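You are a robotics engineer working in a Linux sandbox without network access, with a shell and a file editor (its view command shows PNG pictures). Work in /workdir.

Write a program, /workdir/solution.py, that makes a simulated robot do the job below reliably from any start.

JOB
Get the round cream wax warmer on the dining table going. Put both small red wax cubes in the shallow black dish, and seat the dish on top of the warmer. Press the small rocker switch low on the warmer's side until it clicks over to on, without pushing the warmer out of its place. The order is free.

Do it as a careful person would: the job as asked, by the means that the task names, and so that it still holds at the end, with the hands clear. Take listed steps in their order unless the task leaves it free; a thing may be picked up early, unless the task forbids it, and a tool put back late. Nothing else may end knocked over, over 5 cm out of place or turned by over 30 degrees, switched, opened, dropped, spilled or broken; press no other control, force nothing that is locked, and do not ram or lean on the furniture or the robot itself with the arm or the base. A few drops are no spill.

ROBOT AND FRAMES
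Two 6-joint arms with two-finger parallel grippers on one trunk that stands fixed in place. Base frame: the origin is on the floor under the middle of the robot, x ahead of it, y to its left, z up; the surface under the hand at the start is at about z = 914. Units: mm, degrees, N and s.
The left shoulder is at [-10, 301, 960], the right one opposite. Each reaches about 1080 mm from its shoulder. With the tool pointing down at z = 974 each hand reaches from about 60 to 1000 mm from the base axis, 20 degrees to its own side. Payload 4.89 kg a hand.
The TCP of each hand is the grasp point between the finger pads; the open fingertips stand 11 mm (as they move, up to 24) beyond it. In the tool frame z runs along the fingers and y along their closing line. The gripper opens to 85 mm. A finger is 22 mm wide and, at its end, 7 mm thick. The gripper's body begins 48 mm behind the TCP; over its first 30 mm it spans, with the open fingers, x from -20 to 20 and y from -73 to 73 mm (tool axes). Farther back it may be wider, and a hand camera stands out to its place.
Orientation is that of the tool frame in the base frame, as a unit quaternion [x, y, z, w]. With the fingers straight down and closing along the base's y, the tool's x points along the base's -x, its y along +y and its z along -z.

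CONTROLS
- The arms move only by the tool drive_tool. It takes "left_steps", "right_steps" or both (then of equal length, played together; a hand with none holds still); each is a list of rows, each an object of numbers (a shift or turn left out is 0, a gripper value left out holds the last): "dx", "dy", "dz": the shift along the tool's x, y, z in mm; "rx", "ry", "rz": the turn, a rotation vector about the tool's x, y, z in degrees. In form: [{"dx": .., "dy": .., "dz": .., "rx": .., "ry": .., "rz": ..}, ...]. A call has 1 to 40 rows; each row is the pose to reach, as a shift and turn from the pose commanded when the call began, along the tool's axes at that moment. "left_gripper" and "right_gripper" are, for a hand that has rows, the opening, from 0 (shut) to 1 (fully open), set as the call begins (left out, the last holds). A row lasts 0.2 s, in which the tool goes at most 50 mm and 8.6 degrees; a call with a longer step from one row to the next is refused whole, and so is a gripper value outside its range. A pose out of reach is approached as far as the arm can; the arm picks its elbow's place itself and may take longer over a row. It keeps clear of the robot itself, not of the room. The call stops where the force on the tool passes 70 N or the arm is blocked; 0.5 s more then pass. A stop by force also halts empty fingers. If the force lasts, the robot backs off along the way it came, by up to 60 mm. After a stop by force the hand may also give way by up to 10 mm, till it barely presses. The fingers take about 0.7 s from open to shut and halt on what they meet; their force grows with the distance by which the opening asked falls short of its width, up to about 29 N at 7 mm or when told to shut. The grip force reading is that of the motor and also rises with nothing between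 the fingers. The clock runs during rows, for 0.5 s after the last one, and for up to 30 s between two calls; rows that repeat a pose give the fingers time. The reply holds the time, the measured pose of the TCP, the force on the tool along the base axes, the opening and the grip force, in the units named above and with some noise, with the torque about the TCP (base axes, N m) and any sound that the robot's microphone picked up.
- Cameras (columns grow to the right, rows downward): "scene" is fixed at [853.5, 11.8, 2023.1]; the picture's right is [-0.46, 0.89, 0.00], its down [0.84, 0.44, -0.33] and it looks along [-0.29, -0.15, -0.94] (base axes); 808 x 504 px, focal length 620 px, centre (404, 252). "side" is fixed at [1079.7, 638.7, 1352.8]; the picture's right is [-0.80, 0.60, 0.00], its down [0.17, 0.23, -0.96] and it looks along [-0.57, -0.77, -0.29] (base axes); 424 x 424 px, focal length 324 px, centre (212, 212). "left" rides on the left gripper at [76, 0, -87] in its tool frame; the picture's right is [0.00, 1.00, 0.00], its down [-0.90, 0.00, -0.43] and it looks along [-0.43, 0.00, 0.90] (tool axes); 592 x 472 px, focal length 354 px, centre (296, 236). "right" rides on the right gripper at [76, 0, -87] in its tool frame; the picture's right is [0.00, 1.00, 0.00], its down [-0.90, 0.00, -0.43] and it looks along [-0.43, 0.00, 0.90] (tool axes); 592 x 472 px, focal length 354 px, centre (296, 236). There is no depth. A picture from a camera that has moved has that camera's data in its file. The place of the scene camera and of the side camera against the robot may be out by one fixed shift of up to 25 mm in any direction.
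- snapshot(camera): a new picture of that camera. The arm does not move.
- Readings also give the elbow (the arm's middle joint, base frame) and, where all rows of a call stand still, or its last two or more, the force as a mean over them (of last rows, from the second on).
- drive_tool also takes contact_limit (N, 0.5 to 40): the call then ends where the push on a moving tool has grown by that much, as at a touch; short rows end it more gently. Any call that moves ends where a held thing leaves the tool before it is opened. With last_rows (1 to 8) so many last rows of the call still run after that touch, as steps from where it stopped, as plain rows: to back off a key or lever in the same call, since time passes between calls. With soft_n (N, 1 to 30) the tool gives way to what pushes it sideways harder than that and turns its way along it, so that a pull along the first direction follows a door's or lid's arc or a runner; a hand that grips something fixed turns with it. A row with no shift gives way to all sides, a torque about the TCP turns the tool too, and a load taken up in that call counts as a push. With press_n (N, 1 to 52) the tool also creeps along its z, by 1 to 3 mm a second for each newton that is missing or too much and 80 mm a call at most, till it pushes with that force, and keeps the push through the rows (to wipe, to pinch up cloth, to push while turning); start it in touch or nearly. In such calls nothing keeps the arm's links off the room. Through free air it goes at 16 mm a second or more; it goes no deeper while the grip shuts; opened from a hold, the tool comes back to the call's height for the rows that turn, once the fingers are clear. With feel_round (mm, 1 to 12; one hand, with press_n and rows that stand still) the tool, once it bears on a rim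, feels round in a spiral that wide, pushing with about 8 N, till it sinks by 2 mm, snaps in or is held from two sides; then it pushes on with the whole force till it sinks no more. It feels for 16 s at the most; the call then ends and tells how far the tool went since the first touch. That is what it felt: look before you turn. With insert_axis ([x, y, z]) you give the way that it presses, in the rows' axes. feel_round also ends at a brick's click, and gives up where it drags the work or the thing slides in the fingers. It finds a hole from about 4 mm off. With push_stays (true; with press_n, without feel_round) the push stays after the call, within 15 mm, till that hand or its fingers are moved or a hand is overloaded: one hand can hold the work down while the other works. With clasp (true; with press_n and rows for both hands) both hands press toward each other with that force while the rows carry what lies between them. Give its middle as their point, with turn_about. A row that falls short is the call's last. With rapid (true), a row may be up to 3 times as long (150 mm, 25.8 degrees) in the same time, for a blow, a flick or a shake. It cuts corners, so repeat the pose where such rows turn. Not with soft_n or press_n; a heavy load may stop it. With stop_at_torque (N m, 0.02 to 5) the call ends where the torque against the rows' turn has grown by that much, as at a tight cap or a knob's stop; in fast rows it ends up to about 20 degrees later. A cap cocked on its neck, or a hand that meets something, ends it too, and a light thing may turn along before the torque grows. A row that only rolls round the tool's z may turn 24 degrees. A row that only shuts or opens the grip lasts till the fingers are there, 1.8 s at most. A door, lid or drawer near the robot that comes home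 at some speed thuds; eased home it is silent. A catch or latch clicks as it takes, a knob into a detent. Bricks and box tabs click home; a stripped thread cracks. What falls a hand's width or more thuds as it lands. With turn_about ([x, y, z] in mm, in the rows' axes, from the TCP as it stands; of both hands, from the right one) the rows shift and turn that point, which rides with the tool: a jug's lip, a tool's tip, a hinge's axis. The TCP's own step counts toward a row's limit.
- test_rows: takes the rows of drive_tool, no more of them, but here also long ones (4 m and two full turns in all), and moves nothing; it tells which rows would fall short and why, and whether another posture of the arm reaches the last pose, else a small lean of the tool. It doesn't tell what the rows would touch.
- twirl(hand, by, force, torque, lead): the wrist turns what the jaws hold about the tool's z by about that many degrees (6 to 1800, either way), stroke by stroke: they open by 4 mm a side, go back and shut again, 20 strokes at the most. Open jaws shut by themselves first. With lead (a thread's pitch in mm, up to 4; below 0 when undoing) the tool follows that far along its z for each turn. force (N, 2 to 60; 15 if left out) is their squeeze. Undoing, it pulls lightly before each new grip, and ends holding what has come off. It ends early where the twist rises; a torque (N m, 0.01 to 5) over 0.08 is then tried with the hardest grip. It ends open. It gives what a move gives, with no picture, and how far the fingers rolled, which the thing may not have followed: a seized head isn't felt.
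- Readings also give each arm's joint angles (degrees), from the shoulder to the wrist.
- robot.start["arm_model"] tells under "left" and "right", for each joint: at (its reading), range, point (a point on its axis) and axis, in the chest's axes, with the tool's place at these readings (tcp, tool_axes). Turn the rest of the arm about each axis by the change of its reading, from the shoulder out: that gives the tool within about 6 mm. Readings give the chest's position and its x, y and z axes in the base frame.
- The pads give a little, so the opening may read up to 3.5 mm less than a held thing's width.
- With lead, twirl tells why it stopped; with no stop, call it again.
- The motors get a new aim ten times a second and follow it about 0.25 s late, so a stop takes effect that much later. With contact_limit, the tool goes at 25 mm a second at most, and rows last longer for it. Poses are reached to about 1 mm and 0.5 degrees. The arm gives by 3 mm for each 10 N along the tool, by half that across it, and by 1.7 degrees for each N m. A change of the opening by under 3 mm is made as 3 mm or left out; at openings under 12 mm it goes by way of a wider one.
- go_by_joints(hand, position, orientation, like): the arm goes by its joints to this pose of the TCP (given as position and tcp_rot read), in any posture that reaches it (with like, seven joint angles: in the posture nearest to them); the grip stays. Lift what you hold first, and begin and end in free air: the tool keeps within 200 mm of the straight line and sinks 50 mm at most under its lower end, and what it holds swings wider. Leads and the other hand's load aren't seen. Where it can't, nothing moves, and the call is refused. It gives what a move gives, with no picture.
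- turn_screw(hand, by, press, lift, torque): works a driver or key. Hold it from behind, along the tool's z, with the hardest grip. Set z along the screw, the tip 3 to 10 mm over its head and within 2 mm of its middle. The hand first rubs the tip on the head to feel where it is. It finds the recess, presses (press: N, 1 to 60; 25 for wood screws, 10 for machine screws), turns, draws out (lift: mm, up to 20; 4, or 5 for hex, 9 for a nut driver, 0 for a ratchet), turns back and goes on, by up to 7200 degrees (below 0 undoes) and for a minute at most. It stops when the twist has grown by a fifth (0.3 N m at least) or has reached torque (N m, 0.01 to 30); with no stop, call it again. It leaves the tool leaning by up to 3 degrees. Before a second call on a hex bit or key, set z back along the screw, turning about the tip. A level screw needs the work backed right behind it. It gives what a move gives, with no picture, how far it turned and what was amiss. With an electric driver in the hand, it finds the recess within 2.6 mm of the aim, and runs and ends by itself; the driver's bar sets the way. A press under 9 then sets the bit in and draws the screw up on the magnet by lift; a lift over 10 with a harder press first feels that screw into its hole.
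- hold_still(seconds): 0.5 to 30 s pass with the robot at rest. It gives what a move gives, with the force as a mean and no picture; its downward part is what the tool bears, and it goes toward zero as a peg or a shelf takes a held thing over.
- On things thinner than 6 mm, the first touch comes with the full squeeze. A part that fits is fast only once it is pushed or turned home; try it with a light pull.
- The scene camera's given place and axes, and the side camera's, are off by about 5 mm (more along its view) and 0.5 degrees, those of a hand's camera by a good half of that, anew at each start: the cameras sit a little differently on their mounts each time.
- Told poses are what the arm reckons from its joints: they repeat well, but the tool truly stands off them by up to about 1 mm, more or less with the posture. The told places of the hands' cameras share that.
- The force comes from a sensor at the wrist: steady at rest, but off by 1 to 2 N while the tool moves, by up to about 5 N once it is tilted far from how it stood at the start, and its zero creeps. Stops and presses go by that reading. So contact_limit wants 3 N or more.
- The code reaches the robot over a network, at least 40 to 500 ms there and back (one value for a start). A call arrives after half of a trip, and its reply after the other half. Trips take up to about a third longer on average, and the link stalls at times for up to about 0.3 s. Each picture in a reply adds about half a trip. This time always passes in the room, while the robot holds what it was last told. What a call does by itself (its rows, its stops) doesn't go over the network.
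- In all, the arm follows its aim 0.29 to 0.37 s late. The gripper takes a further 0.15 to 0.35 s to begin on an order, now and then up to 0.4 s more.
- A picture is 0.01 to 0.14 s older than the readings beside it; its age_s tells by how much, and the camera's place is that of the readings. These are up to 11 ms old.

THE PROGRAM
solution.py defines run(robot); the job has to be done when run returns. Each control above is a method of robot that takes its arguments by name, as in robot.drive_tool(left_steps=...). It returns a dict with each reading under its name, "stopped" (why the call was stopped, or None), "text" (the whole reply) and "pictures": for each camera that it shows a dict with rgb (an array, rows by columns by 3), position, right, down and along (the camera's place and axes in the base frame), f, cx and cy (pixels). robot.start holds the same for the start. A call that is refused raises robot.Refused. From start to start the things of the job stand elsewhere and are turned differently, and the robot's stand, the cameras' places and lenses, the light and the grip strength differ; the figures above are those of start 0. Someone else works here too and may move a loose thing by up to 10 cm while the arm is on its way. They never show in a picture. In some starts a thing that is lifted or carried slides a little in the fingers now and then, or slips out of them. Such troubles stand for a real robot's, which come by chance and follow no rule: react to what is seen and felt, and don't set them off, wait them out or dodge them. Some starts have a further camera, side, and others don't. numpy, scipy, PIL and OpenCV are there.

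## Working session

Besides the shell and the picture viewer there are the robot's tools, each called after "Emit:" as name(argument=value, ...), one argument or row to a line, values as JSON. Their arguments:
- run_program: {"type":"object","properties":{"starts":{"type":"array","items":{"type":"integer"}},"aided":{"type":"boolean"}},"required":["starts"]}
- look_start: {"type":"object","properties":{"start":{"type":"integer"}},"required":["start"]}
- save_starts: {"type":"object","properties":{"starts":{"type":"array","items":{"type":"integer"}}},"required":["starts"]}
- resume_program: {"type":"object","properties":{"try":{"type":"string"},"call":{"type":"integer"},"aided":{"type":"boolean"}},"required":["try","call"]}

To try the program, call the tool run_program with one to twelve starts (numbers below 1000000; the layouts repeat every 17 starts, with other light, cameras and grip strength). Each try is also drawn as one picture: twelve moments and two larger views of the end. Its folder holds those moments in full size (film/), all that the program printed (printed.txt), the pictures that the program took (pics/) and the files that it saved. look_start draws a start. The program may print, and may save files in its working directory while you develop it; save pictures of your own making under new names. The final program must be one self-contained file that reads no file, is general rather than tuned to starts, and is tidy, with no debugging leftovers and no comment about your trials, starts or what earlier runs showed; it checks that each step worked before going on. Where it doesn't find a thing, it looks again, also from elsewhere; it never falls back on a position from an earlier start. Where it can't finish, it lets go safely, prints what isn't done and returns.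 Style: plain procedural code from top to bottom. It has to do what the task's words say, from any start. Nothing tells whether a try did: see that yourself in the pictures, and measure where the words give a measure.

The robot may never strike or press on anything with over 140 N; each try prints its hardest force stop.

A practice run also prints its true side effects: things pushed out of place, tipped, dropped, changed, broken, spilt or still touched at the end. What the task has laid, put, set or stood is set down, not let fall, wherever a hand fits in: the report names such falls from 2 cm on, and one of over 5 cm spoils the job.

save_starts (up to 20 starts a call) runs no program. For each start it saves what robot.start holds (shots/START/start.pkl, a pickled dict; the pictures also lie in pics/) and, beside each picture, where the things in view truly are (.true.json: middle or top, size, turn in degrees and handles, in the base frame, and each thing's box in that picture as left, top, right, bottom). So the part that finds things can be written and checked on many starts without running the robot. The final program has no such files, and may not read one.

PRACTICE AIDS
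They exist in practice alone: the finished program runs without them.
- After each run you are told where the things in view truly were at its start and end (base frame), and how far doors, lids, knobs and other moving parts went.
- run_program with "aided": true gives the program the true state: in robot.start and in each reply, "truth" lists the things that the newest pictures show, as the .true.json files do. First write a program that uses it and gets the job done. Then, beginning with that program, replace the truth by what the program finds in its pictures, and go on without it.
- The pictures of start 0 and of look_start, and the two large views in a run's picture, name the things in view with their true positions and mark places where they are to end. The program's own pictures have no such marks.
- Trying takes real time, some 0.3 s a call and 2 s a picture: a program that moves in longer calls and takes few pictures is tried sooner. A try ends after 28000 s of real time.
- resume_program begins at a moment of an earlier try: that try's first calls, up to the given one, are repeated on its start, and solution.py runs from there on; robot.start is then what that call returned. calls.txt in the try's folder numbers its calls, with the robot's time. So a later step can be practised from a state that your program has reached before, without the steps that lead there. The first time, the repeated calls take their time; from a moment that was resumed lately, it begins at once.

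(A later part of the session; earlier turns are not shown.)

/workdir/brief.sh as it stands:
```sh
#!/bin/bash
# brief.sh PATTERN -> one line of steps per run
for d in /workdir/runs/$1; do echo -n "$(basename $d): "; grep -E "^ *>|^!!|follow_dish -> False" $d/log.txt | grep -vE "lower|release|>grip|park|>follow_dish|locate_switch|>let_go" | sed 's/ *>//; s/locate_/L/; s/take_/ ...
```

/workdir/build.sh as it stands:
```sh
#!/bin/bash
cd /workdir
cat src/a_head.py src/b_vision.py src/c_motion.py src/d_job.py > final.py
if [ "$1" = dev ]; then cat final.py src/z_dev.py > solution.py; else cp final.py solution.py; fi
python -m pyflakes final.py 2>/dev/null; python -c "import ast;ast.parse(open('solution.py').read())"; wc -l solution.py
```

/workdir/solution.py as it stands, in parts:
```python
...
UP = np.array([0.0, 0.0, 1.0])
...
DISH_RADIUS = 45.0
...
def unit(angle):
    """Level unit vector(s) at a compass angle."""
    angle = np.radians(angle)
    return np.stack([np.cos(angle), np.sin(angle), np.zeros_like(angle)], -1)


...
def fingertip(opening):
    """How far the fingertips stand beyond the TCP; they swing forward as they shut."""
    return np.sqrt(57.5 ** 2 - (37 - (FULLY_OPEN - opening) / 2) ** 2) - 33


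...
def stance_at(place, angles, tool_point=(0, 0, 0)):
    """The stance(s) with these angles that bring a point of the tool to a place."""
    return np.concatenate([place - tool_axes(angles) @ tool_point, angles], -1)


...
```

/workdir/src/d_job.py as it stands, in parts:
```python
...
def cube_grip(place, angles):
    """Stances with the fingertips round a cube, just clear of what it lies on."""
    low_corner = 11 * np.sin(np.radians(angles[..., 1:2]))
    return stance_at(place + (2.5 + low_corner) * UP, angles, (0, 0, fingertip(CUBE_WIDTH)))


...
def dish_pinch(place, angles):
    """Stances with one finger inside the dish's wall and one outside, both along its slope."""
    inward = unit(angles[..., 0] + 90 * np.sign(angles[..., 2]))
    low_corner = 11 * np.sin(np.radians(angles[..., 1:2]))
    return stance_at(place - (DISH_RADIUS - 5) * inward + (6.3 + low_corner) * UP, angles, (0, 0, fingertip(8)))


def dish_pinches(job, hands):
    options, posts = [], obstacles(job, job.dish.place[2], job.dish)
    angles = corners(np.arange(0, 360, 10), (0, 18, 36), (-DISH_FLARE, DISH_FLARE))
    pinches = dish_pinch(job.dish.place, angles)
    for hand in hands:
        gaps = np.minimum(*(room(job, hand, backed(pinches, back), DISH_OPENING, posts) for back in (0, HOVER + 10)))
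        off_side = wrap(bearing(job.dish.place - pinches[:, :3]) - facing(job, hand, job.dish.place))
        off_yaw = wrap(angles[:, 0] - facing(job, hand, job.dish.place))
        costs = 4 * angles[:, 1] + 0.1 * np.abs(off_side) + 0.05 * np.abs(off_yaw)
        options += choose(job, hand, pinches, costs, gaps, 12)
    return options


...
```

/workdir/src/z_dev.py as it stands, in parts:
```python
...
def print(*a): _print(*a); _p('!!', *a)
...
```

```bash
cd /workdir && ./brief.sh '017*'; for s in 31 36; do echo == $s; grep -E ">grip|>seat|>set_aside|>take_dish|>release|lower ->|dish \[|find_dish|cheapest.* -?13\." runs/017_start$s/log.txt | sed 's/cube \[[^;]*;\?//g' | cut -c1-130 | head -90; done
```

```text
017_start31: Lwarmer Ldish Tdish    follow_dish - False (0.08s) set_aside Ldish Lcube Tcube put Ldish Lcube Tcube put Ldish Tdish seat_dish Ldish Tdish seat_dish Ldish Tdish seat_dish Ldish Tdish seat_dish Ldish Tdish seat_dish Ldish Tdish seat_dish Ldish Tdish seat_dish Ldish switch_on DONE 
017_start36: Lwarmer Ldish Lcube Tcube Lcube put Ldish Lcube Tcube put Ldish Tdish seat_dish Ldish switch_on DONE 
== 31
   truth:  dish [931, 67, 924] z[914, 934] y163;  warmer [950, -430, 1022] z[977, 1067] y-170; warmer switch [889, -408, 1005] now
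   find_dish -> [932.4  66.8 914. ] (0.04s)
>take_dish
   cheapest -> [left, [910.5 108.8 946.   10.   36.  -13. ]] (0.00s)
     truth: dish [858, 122, 924] z[914, 934] y163
     find_dish -> [859.9 121.7 914. ] (0.04s)
   cheapest -> [left, [838.  163.7 946.   10.   36.  -13. ]] (0.00s)
     find_dish -> [858.8 121.3 914. ] (0.03s)
   cheapest -> [left, [836.9 163.3 946.   10.   36.  -13. ]] (0.00s)
   find_dish -> [862.  117.5 914. ] (0.01s)
  >grip
       truth: dish [849, 120, 925] z[913, 936] y150
       truth: dish [850, 120, 955] z[944, 967] y150
>set_aside
   cheapest -> [left, [674.4 159.6 946.7  14.9  36.  -13.2]] (0.00s)
       truth: dish [691, 118, 951] z[939, 962] y155
       truth: dish [692, 117, 925] z[913, 937] y155
   lower -> 0.30 (0.02s)
  >release
       truth: dish [692, 117, 924] z[914, 934] y155
   find_dish -> [691.4 117.5 914. ] (0.03s)
  >grip
     find_dish -> [692.4 114.3 914. ] (0.03s)
   lower -> 0.20 (0.03s)
  >release
   find_dish -> [692.7 115.3 914. ] (0.05s)
  >grip
     find_dish -> [692.3 116.3 914. ] (0.03s)
   lower -> 0.20 (0.03s)
  >release
   find_dish -> [692.6 115.9 914. ] (0.03s)
>take_dish
   cheapest -> [right, [670.8  73.9 946.  350.   36.   13. ]] (0.00s)
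     find_dish -> [692.9 117.6 914. ] (0.03s)
   cheapest -> [right, [671.1  75.6 946.  350.   36.   13. ]] (0.00s)
   find_dish -> [694.  119.4 914. ] (0.01s)
  >grip
       truth:  dish [684, 119, 924] z[914, 935] y167; 
       truth:  dish [684, 119, 957] z[947, 968] y166; 
>seat_dish
   cheapest -> [right, [ 906.1 -407.4 1100.5  260.    35.9   13.1]] (0.00s)
     truth:  dish [790, -348, 957] z[946, 968] y76; 
       truth:  dish [790, -348, 1105] z[1094, 1116] y76; 
       truth:  dish [950, -421, 1105] z[1094, 1115] y76; 
       truth:  dish [950, -420, 1106] z[1095, 1116] y76; 
       truth:  dish [950, -420, 1077] z[1067, 1088] y76; 
   lower -> -1.77 (0.05s)
  >release
       truth: dish [950, -420, 1077] z[1067, 1087] y76
   find_dish -> [ 950.1 -420.2 1067.8] (0.02s)
>take_dish
   cheapest -> [right, [ 903.1 -414.  1099.8  280.    36.    13. ]] (0.00s)
     find_dish -> [ 949.2 -419.7 1067.8] (0.02s)
   cheapest -> [right, [ 904.  -405.4 1099.8  270.    36.    13. ]] (0.00s)
   find_dish -> [ 949.6 -419.3 1067.8] (0.01s)
  >grip
       truth:  dish [949, -409, 1077] z[1067, 1088] y92; 
       truth:  dish [950, -409, 1110] z[1099, 1121] y92; 
>seat_dish
   cheapest -> [right, [ 907.3 -407.1 1099.6  260.    35.9   13.2]] (0.00s)
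       truth:  dish [952, -419, 1104] z[1092, 1115] y82; 
       truth:  dish [951, -419, 1078] z[1067, 1089] y83; 
   lower -> -0.10 (0.02s)
  >release
       truth:  dish [952, -419, 1077] z[1067, 1087] y83; 
   find_dish -> [ 951.7 -419.2 1067.2] (0.02s)
>take_dish
   cheapest -> [right, [ 904.8 -413.  1099.2  280.    36.    13. ]] (0.00s)
     find_dish -> [ 951.5 -419.4 1067.2] (0.02s)
   cheapest -> [right, [ 904.6 -413.2 1099.2  280.    36.    13. ]] (0.00s)
   find_dish -> [ 954.  -421.1 1067.2] (0.01s)
  >grip
       truth:  dish [951, -409, 1078] z[1066, 1090] y96; 
       truth:  dish [951, -409, 1110] z[1098, 1122] y96; 
>seat_dish
   cheapest -> [right, [ 905.2 -415.1 1098.8  270.    35.9   13. ]] (0.00s)
       truth:  dish [951, -419, 1104] z[1092, 1116] y87; 
       truth:  dish [951, -420, 1078] z[1066, 1091] y87; 
   lower -> 0.20 (0.02s)
  >release
       truth:  dish [951, -420, 1077] z[1067, 1087] y87; 
   find_dish -> [ 951.  -420.3 1067.2] (0.02s)
>take_dish
   cheapest -> [right, [ 903.7 -422.3 1099.2  290.    36.    13. ]] (0.00s)
     find_dish -> [ 951.5 -420.5 1067.2] (0.02s)
   cheapest -> [right, [ 904.2 -422.5 1099.2  290.    36.    13. ]] (0.00s)
   find_dish -> [ 952.6 -421.5 1067.2] (0.01s)
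  >grip
       truth:  dish [949, -412, 1080] z[1066, 1095] y97; 
       truth:  dish [949, -412, 1113] z[1098, 1127] y97; 
== 36
   truth:  dish [677, -116, 924] z[914, 934] y91;  warmer [950, -480, 1022] z[977, 1067] y-170; warmer switch [889, -458, 1005] no
   find_dish -> [ 677.3 -116.4  914. ] (0.04s)
  >grip
     find_dish -> [ 679.  -117.5  914. ] (0.03s)
       truth:  dish [677, -116, 924] z[914, 935] y91
   lower -> -0.30 (0.02s)
  >release
   find_dish -> [ 678.6 -117.2  914. ] (0.03s)
  >grip
     find_dish -> [ 679.6 -117.6  914. ] (0.03s)
   lower -> -0.20 (0.02s)
  >release
       truth:  dish [677, -117, 924] z[914, 934] y90; 
   find_dish -> [ 678.5 -118.   914. ] (0.03s)
>take_dish
   cheapest -> [right, [ 649.7 -155.5  946.   340.    36.    13. ]] (0.00s)
     find_dish -> [ 674.6 -117.   914. ] (0.03s)
   cheapest -> [right, [ 645.8 -154.5  946.   340.    36.    13. ]] (0.00s)
   find_dish -> [ 672.2 -117.3  914. ] (0.01s)
  >grip
       truth:  dish [669, -112, 928] z[911, 944] y103; 
       truth:  dish [669, -112, 960] z[944, 977] y103; 
>seat_dish
   cheapest -> [right, [ 907.8 -457.9 1097.8  260.    35.9   13.5]] (0.00s)
     truth:  dish [797, -393, 960] z[943, 977] y23; 
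       truth:  dish [796, -394, 1106] z[1089, 1123] y23; 
       truth:  dish [952, -472, 1107] z[1090, 1124] y23; 
       truth:  dish [953, -473, 1106] z[1089, 1123] y23; 
       truth:  dish [953, -472, 1081] z[1064, 1098] y23; 
   lower -> 0.73 (0.05s)
  >release
       truth:  dish [952, -472, 1077] z[1067, 1087] y22; 
   find_dish -> [ 952.4 -473.  1065.7] (0.01s)
     truth:  dish [954, -472, 1077] z[1067, 1088] y22;  warmer [951, -480, 1022] z[977, 1067] y-170; warmer switch [889, -458, 100
     truth: dish [954, -472, 1077] z[1067, 1087] y22; warmer switch [890, -458, 1009] now 40
```

```bash
cd /workdir && python - <<'EOF'
def sub(path, old, new):
    s=open(path).read()
    assert s.count(old)==1, (path, s.count(old), old[:60])
    open(path,'w').write(s.replace(old,new))
D='src/d_job.py'
sub(D,'''    """Stances with one finger inside the dish's wall and one outside, both along its slope."""
''','''    """Stances with one finger inside the dish's wall and one outside, both along its slope.
    Leaning fingers reach on, so that the part of them under the rim stays centred."""
''')
sub(D,'''    low_corner = 11 * np.sin(np.radians(angles[..., 1:2]))
    return stance_at(place - (DISH_RADIUS - 5) * inward + (6.3 + low_corner) * UP, angles, (0, 0, fingertip(8)))
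''','''    onward = np.sin(np.radians(angles[..., 1:2])) * (15 * unit(angles[..., 0]) + 11 * UP)
    return stance_at(place - (DISH_RADIUS - 5) * inward + 6.3 * UP + onward, angles, (0, 0, fingertip(8)))
''')
EOF
./build.sh dev; sed -i 's/(0, 18, 36), (-DISH_FLARE/(18,) if job.robot.start["left_position"][1] % 2 < 1 else (36,), (-DISH_FLARE/' solution.py; grep -n "(-DISH_FLARE" solution.py
```

```text
1268 solution.py
1037:    angles = corners(np.arange(0, 360, 10), (18,) if job.robot.start["left_position"][1] % 2 < 1 else (36,), (-DISH_FLARE, DISH_FLARE))
```

Emit:
run_program(
  starts=[31,36,29,38],
  aided=true,
)

```text
start 31: the program ran to its end; ended at 186 s after 86 calls; force stops 0; side effects: none; picture: runs/018_start31/film.png
truly, at the start (base frame, mm): wax cube middle [695.0, 16.0, 923.0], turned -9.0 degrees; wax dish middle [931.0, 67.0, 924.0], turned 163.0 degrees; wax cube middle [897.0, -154.0, 923.0], turned 142.0 degrees; wax warmer middle [950.0, -430.0, 1022.0], turned -170.0 degrees; wax warmer switch middle [889.0, -408.0, 1005.0], turned to -0.0 degrees (shut 0.0, open 40.0)
truly, at the end (base frame, mm): wax cube middle [952.0, -417.0, 1080.0], turned -101.0 degrees; wax dish middle [950.0, -431.0, 1077.0], turned 83.0 degrees; wax cube middle [946.0, -449.0, 1080.0], turned 79.0 degrees; wax warmer middle [950.0, -430.0, 1022.0], turned -171.0 degrees; wax warmer switch middle [889.0, -407.0, 1009.0], turned to 40.0 degrees (shut 0.0, open 40.0); pocket change tin lid middle [943.0, -425.0, 973.0], turned to -0.0 degrees (shut 0.0, open 108.0); pocket change tin middle [942.0, -425.0, 941.0], turned 90.0 degrees; wax warmer plug middle [870.0, -588.0, 1000.0], turned -180.0 degrees; wax warmer cord middle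 [937.0, -538.0, 960.0]
truly, parts that move: wax warmer switch turns from 0 (shut) to 40 (open) degrees: -0 at the start, -0 to 40 on the way, 40 at the end; pocket change tin lid turns from 0 (shut) to 108 (open) degrees: -0 at the start, -0 to -0 on the way, -0 at the end
Done: the dish sits on the warmer with both cubes in it, and the warmer is on.

start 36: the program ran to its end; ended at 148 s after 73 calls; force stops 0; side effects: none; picture: runs/018_start36/film.png
truly, at the start (base frame, mm): wax cube middle [821.0, 150.0, 923.0], turned -89.0 degrees; wax dish middle [677.0, -116.0, 924.0], turned 91.0 degrees; wax cube middle [762.0, -42.0, 923.0], turned -69.0 degrees; wax warmer middle [950.0, -480.0, 1022.0], turned -170.0 degrees; wax warmer switch middle [889.0, -458.0, 1005.0], turned to -0.0 degrees (shut 0.0, open 40.0)
truly, at the end (base frame, mm): wax cube middle [968.0, -474.0, 1080.0], turned -64.0 degrees; wax dish middle [952.0, -481.0, 1077.0], turned 88.0 degrees; wax cube middle [939.0, -487.0, 1080.0], turned -63.0 degrees; wax warmer middle [951.0, -482.0, 1022.0], turned -171.0 degrees; wax warmer switch middle [890.0, -458.0, 1009.0], turned to 40.0 degrees (shut 0.0, open 40.0); pocket change tin lid middle [943.0, -475.0, 973.0], turned to -0.0 degrees (shut 0.0, open 108.0); pocket change tin middle [941.0, -475.0, 941.0], turned 90.0 degrees; wax warmer plug middle [870.0, -638.0, 1000.0], turned 180.0 degrees; wax warmer cord middle [937.0, -589.0, 960.0]
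truly, parts that move: wax warmer switch turns from 0 (shut) to 40 (open) degrees: -0 at the start, -0 to 40 on the way, 40 at the end; pocket change tin lid turns from 0 (shut) to 108 (open) degrees: -0 at the start, -0 to -0 on the way, -0 at the end
Done: the dish sits on the warmer with both cubes in it, and the warmer is on.

start 29: the program ran to its end; ended at 170 s after 90 calls; force stops 0; side effects: none; picture: runs/018_start29/film.png
truly, at the start (base frame, mm): wax cube middle [591.0, -30.0, 923.0], turned 63.0 degrees; wax dish middle [865.0, -273.0, 924.0], turned -153.0 degrees; wax cube middle [760.0, -177.0, 923.0], turned -77.0 degrees; wax warmer middle [950.0, -480.0, 1022.0], turned -170.0 degrees; wax warmer switch middle [889.0, -458.0, 1005.0], turned to -0.0 degrees (shut 0.0, open 40.0)
truly, at the end (base frame, mm): wax cube middle [953.0, -496.0, 1080.0], turned 4.0 degrees; wax dish middle [950.0, -481.0, 1077.0], turned 105.0 degrees; wax cube middle [950.0, -464.0, 1080.0], turned -176.0 degrees; wax warmer middle [950.0, -480.0, 1022.0], turned -170.0 degrees; wax warmer switch middle [889.0, -457.0, 1009.0], turned to 40.0 degrees (shut 0.0, open 40.0); pocket change tin lid middle [943.0, -474.0, 973.0], turned to -0.0 degrees (shut 0.0, open 108.0); pocket change tin middle [941.0, -474.0, 941.0], turned 90.0 degrees; wax warmer plug middle [870.0, -638.0, 1000.0], turned -180.0 degrees; wax warmer cord middle [937.0, -587.0, 960.0]
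truly, parts that move: wax warmer switch turns from 0 (shut) to 40 (open) degrees: -0 at the start, -0 to 40 on the way, 40 at the end; pocket change tin lid turns from 0 (shut) to 108 (open) degrees: -0 at the start, -0 to -0 on the way, -0 at the end
Setback: the cube slipped out of the fingers
Done: the dish sits on the warmer with both cubes in it, and the warmer is on.

start 38: the program ran to its end; ended at 181 s after 86 calls; force stops 0; side effects: none; picture: runs/018_start38/film.png
truly, at the start (base frame, mm): wax cube middle [812.0, 272.0, 923.0], turned -153.0 degrees; wax dish middle [785.0, 157.0, 924.0], turned -103.0 degrees; wax cube middle [626.0, -11.0, 923.0], turned -145.0 degrees; wax warmer middle [900.0, -430.0, 1022.0], turned -170.0 degrees; wax warmer switch middle [839.0, -408.0, 1005.0], turned to -0.0 degrees (shut 0.0, open 40.0)
truly, at the end (base frame, mm): wax cube middle [890.0, -448.0, 1080.0], turned 65.0 degrees; wax dish middle [899.0, -433.0, 1077.0], turned 180.0 degrees; wax cube middle [904.0, -420.0, 1080.0], turned 153.0 degrees; wax warmer middle [900.0, -430.0, 1022.0], turned -169.0 degrees; wax warmer switch middle [838.0, -409.0, 1009.0], turned to 40.0 degrees (shut 0.0, open 40.0); pocket change tin lid middle [893.0, -425.0, 973.0], turned to -0.0 degrees (shut 0.0, open 108.0); pocket change tin middle [891.0, -425.0, 941.0], turned 90.0 degrees; wax warmer plug middle [820.0, -588.0, 1000.0], turned 180.0 degrees; wax warmer cord middle [887.0, -538.0, 960.0]
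truly, parts that move: wax warmer switch turns from 0 (shut) to 40 (open) degrees: -0 at the start, -0 to 40 on the way, 40 at the end; pocket change tin lid turns from 0 (shut) to 108 (open) degrees: -0 at the start, -0 to -0 on the way, -0 at the end
Done: the dish sits on the warmer with both cubes in it, and the warmer is on.
```

```bash
cd /workdir && grep -hE "cheapest.* -?13\. \]" runs/018*/log.txt | awk '{print $(NF-3)}' | sort | uniq -c; ./build.sh; awk 'length>120{print FILENAME": "FNR": "length}' src/[a-d]*.py; python - <<'EOF'
import ast,re
s=open('/workdir/final.py').read(); t=ast.parse(s)
names=[n.name for n in t.body if isinstance(n,(ast.FunctionDef,ast.ClassDef))]+[x.id for n in t.body if isinstance(n,ast.Assign) for tg in n.targets for x in ast.walk(tg) if isinstance(x,ast.Name)]
print('unused:',[n for n in names if len(re.findall(r'\b'+n+r'\b',s))<2])
print('no docstring:',[n.name for n in t.body if isinstance(n,ast.FunctionDef) and not ast.get_docstring(n)])
EOF
sed -n '/- looking/,$p' final.py
```

```text
      1 17.6
      1 17.8
     10 18.
      2 36.
1212 solution.py
src/b_vision.py: 311: 126
src/c_motion.py: 83: 122
src/d_job.py: 25: 126
src/d_job.py: 26: 122
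unused: ['run']
no docstring: ['bearing', 'wrap', 'at_height', 'turned', 'corners', 'backed', 'shifted', 'project', 'sample', 'blur', 'correlate', 'redness', 'lever_corners', 'cheapest', 'other', 'hand_pose', 'hand_stance', 'rows_through', 'set_opening', 'park_stance', 'park', 'on_warmer', 'warmer_top', 'warmer_hand', 'dish_guesses', 'cube_guesses', 'load_place', 'release', 'take_cube', 'put_in_dish', 'dish_pinches', 'take_dish', 'side_stance', 'run']
# ---------------------------------------------------------------- looking

def snap(job, hand):
    """A picture from a hand's camera, with the gripper and any cube in it masked."""
    view = make_view(job.robot.snapshot(camera=hand)["pictures"][hand], job.mounts[hand])
    place, axes = hand_pose(job, hand)
    parts = gripper_parts(job.now[hand + "_opening"])
    if job.load and job.load.name == "cube":
        parts.append(job.load.offset + corners((-19, 19), (-14, 14), (-25, 7)))
    for part in parts:
        hide(view, place + part @ axes.T)
    return view


def views_of(job, place, distance=120, hand=None):
    """Close pictures of a place from above, each from another side and from higher up."""
    used = []
    for extra in (0, 50, 70):
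        options = []
        for arm in [job.hand] if job.load else HANDS:
            angles = corners(facing(job, arm, place) + np.arange(-90, 91, 30), (0, 12, 24, 36, 48), (0,))
            stances = stance_at(place, angles, (15, 0, distance + extra))
            costs = angles[:, 1] + 40 * (hand == other(arm)) + sum(200 * (abs(wrap(angles[:, 0] - yaw)) < 45) for yaw in used)
            options += choose(job, arm, stances, costs, room(job, arm, stances, FULLY_OPEN, obstacles(job), job.load), 40)
        if options:
            arm, stance = cheapest(options, "a view")
            used.append(stance[3])
            travel(job, arm, stance, None if job.load else FULLY_OPEN)
            yield snap(job, arm)


def wide_views(job):
    """Pictures of the whole table: from the scene camera, then from hands held high over it."""
    park(job)
    view = make_view(job.robot.snapshot(camera="scene")["pictures"]["scene"])
    job.bystanders = [place for place, width in red_blobs(view) if width > 52]
    job.loose = loose_cubes_in(job, view)
    yield view
    for hand, side in zip(HANDS, (1, -1)):
        for x, y, lean in ((480, 90, 0), (700, 110, 15), (740, 330, 15), (480, 330, 0)):
            travel(job, hand, np.array([x, side * y, TABLE + 300, 0, lean, 0]), FULLY_OPEN)
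            yield snap(job, hand)


def loose_cubes_in(job, view):
    """Rough cubes for the small red things that a wide picture shows outside the dish."""
    taken = job.bystanders + ([job.dish.place] if job.dish else [])
    blobs = sorted(red_blobs(view), key=lambda blob: abs(blob[1] - CUBE_WIDTH))
    return [SimpleNamespace(place=place, yaw=0.0) for place, width in blobs
            if 12 < width < 45 and all(apart(place, thing) > 55 for thing in taken)]


def see_cubes(job, view, near):
    """Note the cubes that lie on the table round a place, and give them, nearest first."""
    found = [cube for cube in find_cubes(view, at_height(near, TABLE), 135)
             if job.dish is None or apart(cube.place, job.dish.place) > DISH_RADIUS]
    job.loose = found + [old for old in job.loose if apart(old.place, near) > 60
                         and all(apart(old.place, cube.place) > 45 for cube in found)]
    return found


def see_dish(job, view, near):
    """Note the dish round a place, the cubes in it and those beside it. Tells whether it is there."""
    place = find_dish(view, near, 125 if near[2] < TABLE + 1 else 45)
    if place is not None:
        job.dish = SimpleNamespace(place=place)
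        job.inside = find_cubes(view, place + DISH_FLOOR * UP, DISH_RADIUS - 12)[:2]
        if not on_warmer(job):
            see_cubes(job, view, place)
    return place is not None


def on_warmer(job):
    return job.dish is not None and job.dish.place[2] > TABLE + 1


def warmer_top(job):
    return job.warmer + WARMER_HEIGHT * UP


def warmer_hand(job):
    return min(HANDS, key=lambda hand: apart(job.arms[hand].points[0], job.warmer))


def locate_warmer(job):
    """Spot the warmer from afar, then take its place from a close look."""
    known = job.warmer
    for wide in wide_views(job):
        guess = find_warmer(wide, np.array([750, 0, TABLE + 50]), 700)
        if guess is not None:
            job.warmer, job.dish_guesses = guess, spot_dishes(wide)
            for view in views_of(job, guess + 45 * UP, 175):
                place = find_warmer(view, guess, 150)
                if place is not None:
                    job.warmer = place
                    return
            job.warmer = known
    raise Setback("the warmer is not to be seen")


def dish_guesses(job):
    if job.dish:
        yield job.dish.place
    while job.dish_guesses:
        yield job.dish_guesses.pop(0)
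    job.dish, job.inside = None, []
    for count, wide in enumerate(wide_views(job)):
        yield from spot_dishes(wide)
        if count == 0:
            yield warmer_top(job)


def locate_dish(job):
    """Take a close look at the dish and at what is in it; look twice if a cube seems to be missing."""
    expected = len(job.inside)
    for guess in dish_guesses(job):
        seen = False
        for view in itertools.islice(views_of(job, guess), 2):
            seen = see_dish(job, view, guess) or seen
            if seen and len(job.inside) >= expected:
                break
        if seen:
            return
    raise Setback("the dish is not to be seen")


def follow_dish(job):
    """Look at the dish again, from elsewhere if need be. Tells whether it is where it was."""
    before, inside = job.dish.place, job.inside
    for view in itertools.chain([snap(job, job.hand)], views_of(job, before, 150)):
        if see_dish(job, view, before):
            shift = job.dish.place - before
            if len(job.inside) < len(inside):  # the hand hides a cube
                job.inside = [SimpleNamespace(place=cube.place + shift, yaw=cube.yaw) for cube in inside]
            return np.linalg.norm(shift) < STILL
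    raise Setback("the dish is not where it was")


def cube_guesses(job):
    yield from sorted(job.loose, key=lambda cube: apart(cube.place, job.dish.place))
    for wide in wide_views(job):
        yield from loose_cubes_in(job, wide)


def locate_cube(job):
    """A cube that lies on the table, from a close look; None if no picture shows one."""
    for guess in cube_guesses(job):
        options = cube_grips(job, guess)
        hand = cheapest(options, "the cube")[0] if options else None
        for view in itertools.islice(views_of(job, guess.place, hand=hand), 2):
            found = see_cubes(job, view, guess.place)
            if found:
                return found[0]
    return None


# ---------------------------------------------------------------- holding and setting down

def make_load(name, place, stance):
    """A cube or the dish as it rides in the hand when it is gripped at a place in a stance."""
    if name == "cube":
        middles, radius = place + 8 * UP + 6.5 * unit(stance[3] + np.arange(45, 360, 90)), 8
    else:
        middles, radius = place + 10 * UP + (DISH_RADIUS - 9) * unit(np.arange(0, 360, 24)), 10
    axes = tool_axes(stance[3:])
    return SimpleNamespace(name=name, offset=(place - stance[:3]) @ axes, tilt=stance[4:],
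                           balls=np.insert((middles - stance[:3]) @ axes, 3, radius, 1),
                           least_opening=14 if name == "cube" else 1.2,
                           release=CUBE_RELEASE if name == "cube" else DISH_OPENING)


def load_place(job):
    place, axes = hand_pose(job, job.hand)
    return place + axes @ job.load.offset


def load_stances(load, places, yaws):
    """The stances that hold a load level at the places, with these yaws."""
    return stance_at(places, np.column_stack([yaws, np.tile(load.tilt, (len(yaws), 1))]), load.offset)


def grip(job, hand, name, place, widest):
    """Shut the fingers on a thing and lift it, if the opening shows that it is between them."""
    stance = hand_stance(job, hand)
    load = make_load(name, place, stance)
    if not load.least_opening < set_opening(job, hand, 0) < widest:
        set_opening(job, hand, CUBE_OPENING if name == "cube" else DISH_OPENING)
        raise Setback(f"the fingers did not get the {name}")
    job.load = load
    if name == "dish":
        job.dish, job.inside = None, []
    glide(job, hand, shifted(stance, CARRY * UP))


def unload(job):
    """The hand is empty now: note where its load is to be looked for."""
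    place, name, job.load = load_place(job), job.load.name, None
    if name == "dish":
        seated = apart(place, job.warmer) < DISH_RADIUS
        job.dish = SimpleNamespace(place=at_height(place, warmer_top(job)[2] if seated else TABLE))
    elif job.dish is None or apart(place, job.dish.place) > DISH_RADIUS:
        job.loose.append(SimpleNamespace(place=at_height(place, TABLE), yaw=hand_stance(job, job.hand)[3]))


def lower(job, goal):
    """Lower the load onto what is under it. Gives how far above the goal it touched."""
    travel(job, job.hand, shifted(goal, (CARRY - 6) * UP))
    height = np.inf
    for _ in range(3):
        if not feel(job, job.hand, shifted(goal, -8 * UP), 1.5):
            glide(job, job.hand, shifted(goal, CARRY * UP))
            raise Setback(f"there is nothing under the {job.load.name}")
        previous, height = height, hand_stance(job, job.hand)[2] - goal[2]
        if height < 4 or previous - height < 2:
            break
    return height


def release(job):
    opening = job.load.release
    unload(job)
    set_opening(job, job.hand, opening)
    glide(job, job.hand, backed(hand_stance(job, job.hand), HOVER))


def set_aside(job):
    """Set the load down on a free part of the table that both hands reach with ease."""
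    spots = corners((580, 640, 700), np.arange(-120, 121, 60), (TABLE,)).repeat(7, 0)
    yaws = facing(job, job.hand, spots) + np.tile(np.arange(-120, 121, 40), len(spots) // 7)
    stances = load_stances(job.load, spots, yaws)
    gaps = room(job, job.hand, stances, job.load.release, obstacles(job), job.load)
    _, goal = cheapest(choose(job, job.hand, stances, 0.08 * apart(spots, load_place(job)), gaps, 50), "a free spot")
    lower(job, goal)
    release(job)


def let_go(job):
    """After a setback: set down what is held, draw the hand back and park it."""
    if job.load:
        try:
            set_aside(job)
        except Setback:
            while job.load and load_place(job)[2] > TABLE - 5:
                if feel(job, job.hand, shifted(hand_stance(job, job.hand), -40 * UP)):
                    release(job)
    elif job.hand:
        feel(job, job.hand, backed(hand_stance(job, job.hand), 30), 5.0)
    if not job.load:
        park(job)


# ---------------------------------------------------------------- the cubes

def cube_grip(place, angles):
    """Stances with the fingertips round a cube, just clear of what it lies on."""
    low_corner = 11 * np.sin(np.radians(angles[..., 1:2]))
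    return stance_at(place + (2.5 + low_corner) * UP, angles, (0, 0, fingertip(CUBE_WIDTH)))


def slots(job, hand, load):
    """The best stance for setting a held cube into the dish, to one side of its middle."""
    if load.tilt[0] > 15:
        return []
    yaws, offsets, _ = corners(np.arange(0, 360, 15), (-21, -16, 16, 21), (0,)).T
    floor = job.dish.place + DISH_FLOOR * UP
    stances = load_stances(load, floor + offsets[:, None] * unit(yaws), yaws)
    posts = obstacles(job, job.dish.place[2])
    gaps = np.minimum(*(room(job, hand, shifted(stances, lift * UP), CUBE_RELEASE, posts, load) for lift in (0, HOVER)))
    costs = np.abs(offsets) + 0.1 * np.abs(wrap(yaws - facing(job, hand, floor)))
    return choose(job, hand, stances, costs, gaps, 6)


def cube_grips(job, cube):
    """The best grips on a cube; those from which it can go straight into the dish come cheaper."""
    options, posts = [], obstacles(job, cube.place[2], cube)
    for hand, lean in itertools.product(HANDS, (0, 12, 24, 36, 46)):
        angles = corners(cube.yaw + np.arange(0, 360, 90), (lean,), (0,))
        grips = cube_grip(cube.place, angles)
        gaps = np.minimum(*(room(job, hand, backed(grips, back), CUBE_OPENING, posts) for back in (0, HOVER + 10)))
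        if gaps.max() > 0:
            direct = slots(job, hand, make_load("cube", cube.place, grips[0]))
            costs = lean + 100 * (not direct) + 0.1 * np.abs(wrap(angles[:, 0] - facing(job, hand, cube.place)))
            options += choose(job, hand, grips, costs, gaps)
    return options


def follow_cube(job, cube):
    """Look at a cube again. Gives it as it lies now, and whether that is where it was."""
    if cube.place[2] > TABLE + 1:
        found = find_cubes(snap(job, job.hand), cube.place, DISH_RADIUS)
        job.inside = found[:1]
    else:
        found = see_cubes(job, snap(job, job.hand), cube.place)
    return (found[0], apart(found[0].place, cube.place) < STILL) if found else (None, False)


def take_cube(job, cube):
    for _ in range(6):
        hand, stance = cheapest(cube_grips(job, cube), "the cube")
        travel(job, hand, backed(stance, HOVER), CUBE_OPENING)
        cube, still = follow_cube(job, cube)
        if still:
            stance = cube_grip(cube.place, stance[3:] + (wrap(cube.yaw - stance[3], 90), 0, 0))
            glide(job, hand, backed(stance, 25))
            if not feel(job, hand, stance, 3.0):
                cube, still = follow_cube(job, cube)
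                if still:
                    job.loose, job.inside = ([c for c in cubes if c is not cube] for cubes in (job.loose, job.inside))
                    grip(job, hand, "cube", cube.place, CUBE_RELEASE - 3)
                    return
            glide(job, hand, backed(stance, HOVER))
        cube = cube or locate_cube(job)
        if cube is None:
            break
    raise Setback("the cube could not be taken")


def put_in_dish(job):
    hand = job.hand
    for _ in range(6):
        _, slot = cheapest(slots(job, hand, job.load), "the dish")
        look = stance_at(job.dish.place, slot[3:], (48, 0, 75))
        clear = room(job, hand, look[None], CUBE_WIDTH, obstacles(job), job.load)[0] > 5
        travel(job, hand, look if clear else shifted(slot, HOVER * UP))
        if follow_dish(job):
            _, slot = cheapest(slots(job, hand, job.load), "the dish")
            if lower(job, slot) < 10:
                job.inside.append(SimpleNamespace(place=load_place(job), yaw=slot[3]))
                release(job)
                return
            glide(job, hand, shifted(slot, HOVER * UP))
    raise Setback("the cube could not be set into the dish")


def add_cube(job):
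    """Bring a cube into the dish, or to the middle of the table if the hand that gets it can't reach
    the dish. One in the very middle of the dish has to make room first. Tells whether there was a cube."""
    in_the_way = [cube for cube in job.inside if apart(cube.place, job.dish.place) < 8]
    cube = in_the_way[0] if in_the_way else locate_cube(job)
    if cube is None:
        return False
    take_cube(job, cube)
    if slots(job, job.hand, job.load):
        put_in_dish(job)
    else:
        set_aside(job)
    return True


# ---------------------------------------------------------------- the dish

def dish_pinch(place, angles):
    """Stances with one finger inside the dish's wall and one outside, both along its slope.
    Leaning fingers reach on, so that the part of them under the rim stays centred."""
    inward = unit(angles[..., 0] + 90 * np.sign(angles[..., 2]))
    onward = np.sin(np.radians(angles[..., 1:2])) * (15 * unit(angles[..., 0]) + 11 * UP)
    return stance_at(place - (DISH_RADIUS - 5) * inward + 6.3 * UP + onward, angles, (0, 0, fingertip(8)))


def dish_pinches(job, hands):
    options, posts = [], obstacles(job, job.dish.place[2], job.dish)
    angles = corners(np.arange(0, 360, 10), (0, 18, 36), (-DISH_FLARE, DISH_FLARE))
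    pinches = dish_pinch(job.dish.place, angles)
    for hand in hands:
        gaps = np.minimum(*(room(job, hand, backed(pinches, back), DISH_OPENING, posts) for back in (0, HOVER + 10)))
        off_side = wrap(bearing(job.dish.place - pinches[:, :3]) - facing(job, hand, job.dish.place))
        off_yaw = wrap(angles[:, 0] - facing(job, hand, job.dish.place))
        costs = 4 * angles[:, 1] + 0.1 * np.abs(off_side) + 0.05 * np.abs(off_yaw)
        options += choose(job, hand, pinches, costs, gaps, 12)
    return options


def take_dish(job, hands):
    for _ in range(6):
        hand, stance = cheapest(dish_pinches(job, hands), "the dish")
        travel(job, hand, backed(stance, HOVER), DISH_OPENING)
        if follow_dish(job):
            hand, stance = cheapest(dish_pinches(job, [hand]), "the dish")
            travel(job, hand, backed(stance, 25))
            if not feel(job, hand, stance, 2.5):
                place = find_dish(snap(job, hand), job.dish.place, 15, least=0.5)
                if place is not None and apart(place, job.dish.place) < STILL:
                    grip(job, hand, "dish", job.dish.place, 13)
                    return
            glide(job, hand, backed(stance, HOVER))
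    raise Setback("the dish could not be taken")


def seat_dish(job):
    """Carry the held dish low to the warmer, lift it over and set it on the middle of the top."""
    hand, yaws = job.hand, np.arange(0, 360, 10)
    seats = load_stances(job.load, warmer_top(job), yaws)
    gaps = room(job, hand, shifted(seats, CARRY * UP), DISH_OPENING, obstacles(job), job.load)
    off_side = wrap(bearing(job.warmer - seats[:, :3]) - bearing(job.warmer))
    _, seat = cheapest(choose(job, hand, seats, 0.5 * np.abs(off_side), gaps), "the warmer's top")
    if load_place(job)[2] < warmer_top(job)[2]:
        beside = at_height(job.warmer - 175 * unit(bearing(job.warmer)), TABLE + CARRY)
        travel(job, hand, stance_at(beside, seat[3:], job.load.offset))
    lower(job, seat)
    place, share = fit_warmer([snap(job, hand)], job.warmer, slack=(60, 60, 0.1))
    if share < 0.22 or apart(place, job.warmer) > 15:
        raise Setback("the warmer is not where it was")
    job.warmer = place
    release(job)


def load_warmer(job):
    """Look at the dish and do what it needs next, until it sits on the warmer. Tells whether both
    cubes are in it then."""
    if not on_warmer(job):
        locate_warmer(job)
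    hand, cubes_about = warmer_hand(job), True
    for _ in range(14):
        locate_dish(job)
        filled = len(job.inside) == 2 or not cubes_about
        over = np.append(job.dish.place + 90 * UP, (facing(job, hand, job.dish.place), 0, 0))
        handy = on_warmer(job) or solve_arm(job.arms[hand], over[None])[1][0] > 18
        if handy and not filled:
            cubes_about = add_cube(job)
        elif on_warmer(job) and apart(job.dish.place, job.warmer) < SEAT_TOLERANCE:
            return len(job.inside) == 2
        elif filled and dish_pinches(job, [hand]):
            take_dish(job, [hand])
            seat_dish(job)
        else:
            take_dish(job, HANDS)
            set_aside(job)
    raise Setback("the dish keeps needing more work")


# ---------------------------------------------------------------- the switch

def side_stance(job, azimuth, distance, lean):
    spot = job.warmer + PIVOT_RADIUS * unit(azimuth) + PIVOT_HEIGHT * UP
    return stance_at(spot, (azimuth + 180, lean, 0), (0, 0, distance))


def side_view(job, stance):
    """A picture from a stance beside the warmer, or None if the arm has no room there."""
    hand = warmer_hand(job)
    if room(job, hand, stance[None], FULLY_OPEN, obstacles(job))[0] < 3:
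        return None
    travel(job, hand, stance, FULLY_OPEN)
    return snap(job, hand)


def locate_switch(job):
    """Look at the warmer's side from pairs of places until the switch shows, then from right before it."""
    for turns in ((-20, 20), (55, 20), (-55, -20), (90, 55), (-90, -55)):
        views = [side_view(job, side_stance(job, bearing(-job.warmer) + turn, 135, 48)) for turn in turns]
        views = [view for view in views if view]
        switch = find_switch(views, job.warmer) if views else None
        front = side_view(job, side_stance(job, switch.azimuth, 75, 54)) if switch and switch.score > 0.45 else None
        if front:
            switch = find_switch(views + [front], job.warmer)
            if switch.score > 0.5:
                return switch
    raise Setback("the switch is not to be seen")


def switch_on(job):
    """Press the lever over with a finger on either side of it, so that the warmer takes no push."""
    switch = locate_switch(job)
    if switch.angle > LEVER_ON - 6:
        return True
    hand, outward = job.hand, unit(switch.azimuth)
    hold = stance_at(switch.pivot + 4 * outward + UP, (switch.azimuth + 180, 64, 0), (-11, 0, fingertip(8) - 1))
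    glide(job, hand, shifted(hold, 30 * outward), LEVER_OPENING)
    feel(job, hand, hold, 1.5)
    if np.linalg.norm(hand_pose(job, hand)[0] - hold[:3]) > 4 or not 2.5 < set_opening(job, hand, 0) < 9:
        set_opening(job, hand, LEVER_OPENING)
        glide(job, hand, shifted(hold, 30 * outward))
        raise Setback("the fingers did not get the switch")
    place, axes = hand_pose(job, hand)
    hinge = unit(switch.azimuth - 90) @ axes
    swing = np.linspace(0, LEVER_ON - LEVER_OFF + 3, 9)[1:, None] * np.append((0, 0, 0), hinge)
    send(job, hand, swing, turn_about=[float(v) for v in (switch.pivot + UP - place) @ axes])
    heard = str(job.now.get("heard"))
    set_opening(job, hand, CUBE_OPENING)
    clicked = "click" in heard + str(job.now.get("heard"))
    glide(job, hand, side_stance(job, switch.azimuth, 140, 42), FULLY_OPEN)
    after = find_switch([snap(job, hand)], job.warmer, spread=6)
    if not (after.angle > 0 if after.score > 0.6 else clicked):
        raise Setback("the switch did not stay on")
    return True


# ---------------------------------------------------------------- the job

def begin(robot):
    """All that the program knows and keeps track of."""
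    job = SimpleNamespace(robot=robot, now=robot.start, arms={}, mounts={}, parked_balls={}, hand=None, load=None,
                          warmer=None, dish=None, dish_guesses=[], inside=[], loose=[], bystanders=[])
    for hand in HANDS:
        arm = job.arms[hand] = read_arm(robot.start, hand)
        stances = park_stance(arm)[None]
        middles, radii = arm_balls(solve_arm(arm, stances)[0], stances)
        job.parked_balls[hand] = middles[0], radii
        job.mounts[hand] = fit_mount(robot.start["pictures"][hand], hand_pose(job, hand))
    return job


def get_ready(job):
    """Park both hands out of the scene camera's way, and measure any hand camera not yet measured."""
    for hand in HANDS:
        glide(job, hand, park_stance(job.arms[hand]), FULLY_OPEN)
        if job.mounts[hand] is None:
            mount = fit_mount(job.robot.snapshot(camera=hand)["pictures"][hand], hand_pose(job, hand))
            job.mounts[hand] = np.zeros(6) if mount is None else mount
    return True


def carry_out(job, step):
    """Try a step, letting go safely after each setback. Tells whether it got done."""
    for _ in range(8):
        try:
            if not job.load:
                return step(job)
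        except (Setback, job.robot.Refused) as trouble:
            print(f"Setback: {trouble}")
        try:
            let_go(job)
        except (Setback, job.robot.Refused) as trouble:
            print(f"Setback while letting go: {trouble}")
    return False


def run(robot):
    job = begin(robot)
    loaded = carry_out(job, get_ready) and carry_out(job, load_warmer)
    switched = on_warmer(job) and carry_out(job, switch_on)
    if not loaded:
        print("Not done: putting both cubes in the dish and seating it on the warmer.")
    if not switched:
        print("Not done: switching the warmer on.")
    if loaded and switched:
        print("Done: the dish sits on the warmer with both cubes in it, and the warmer is on.")
```

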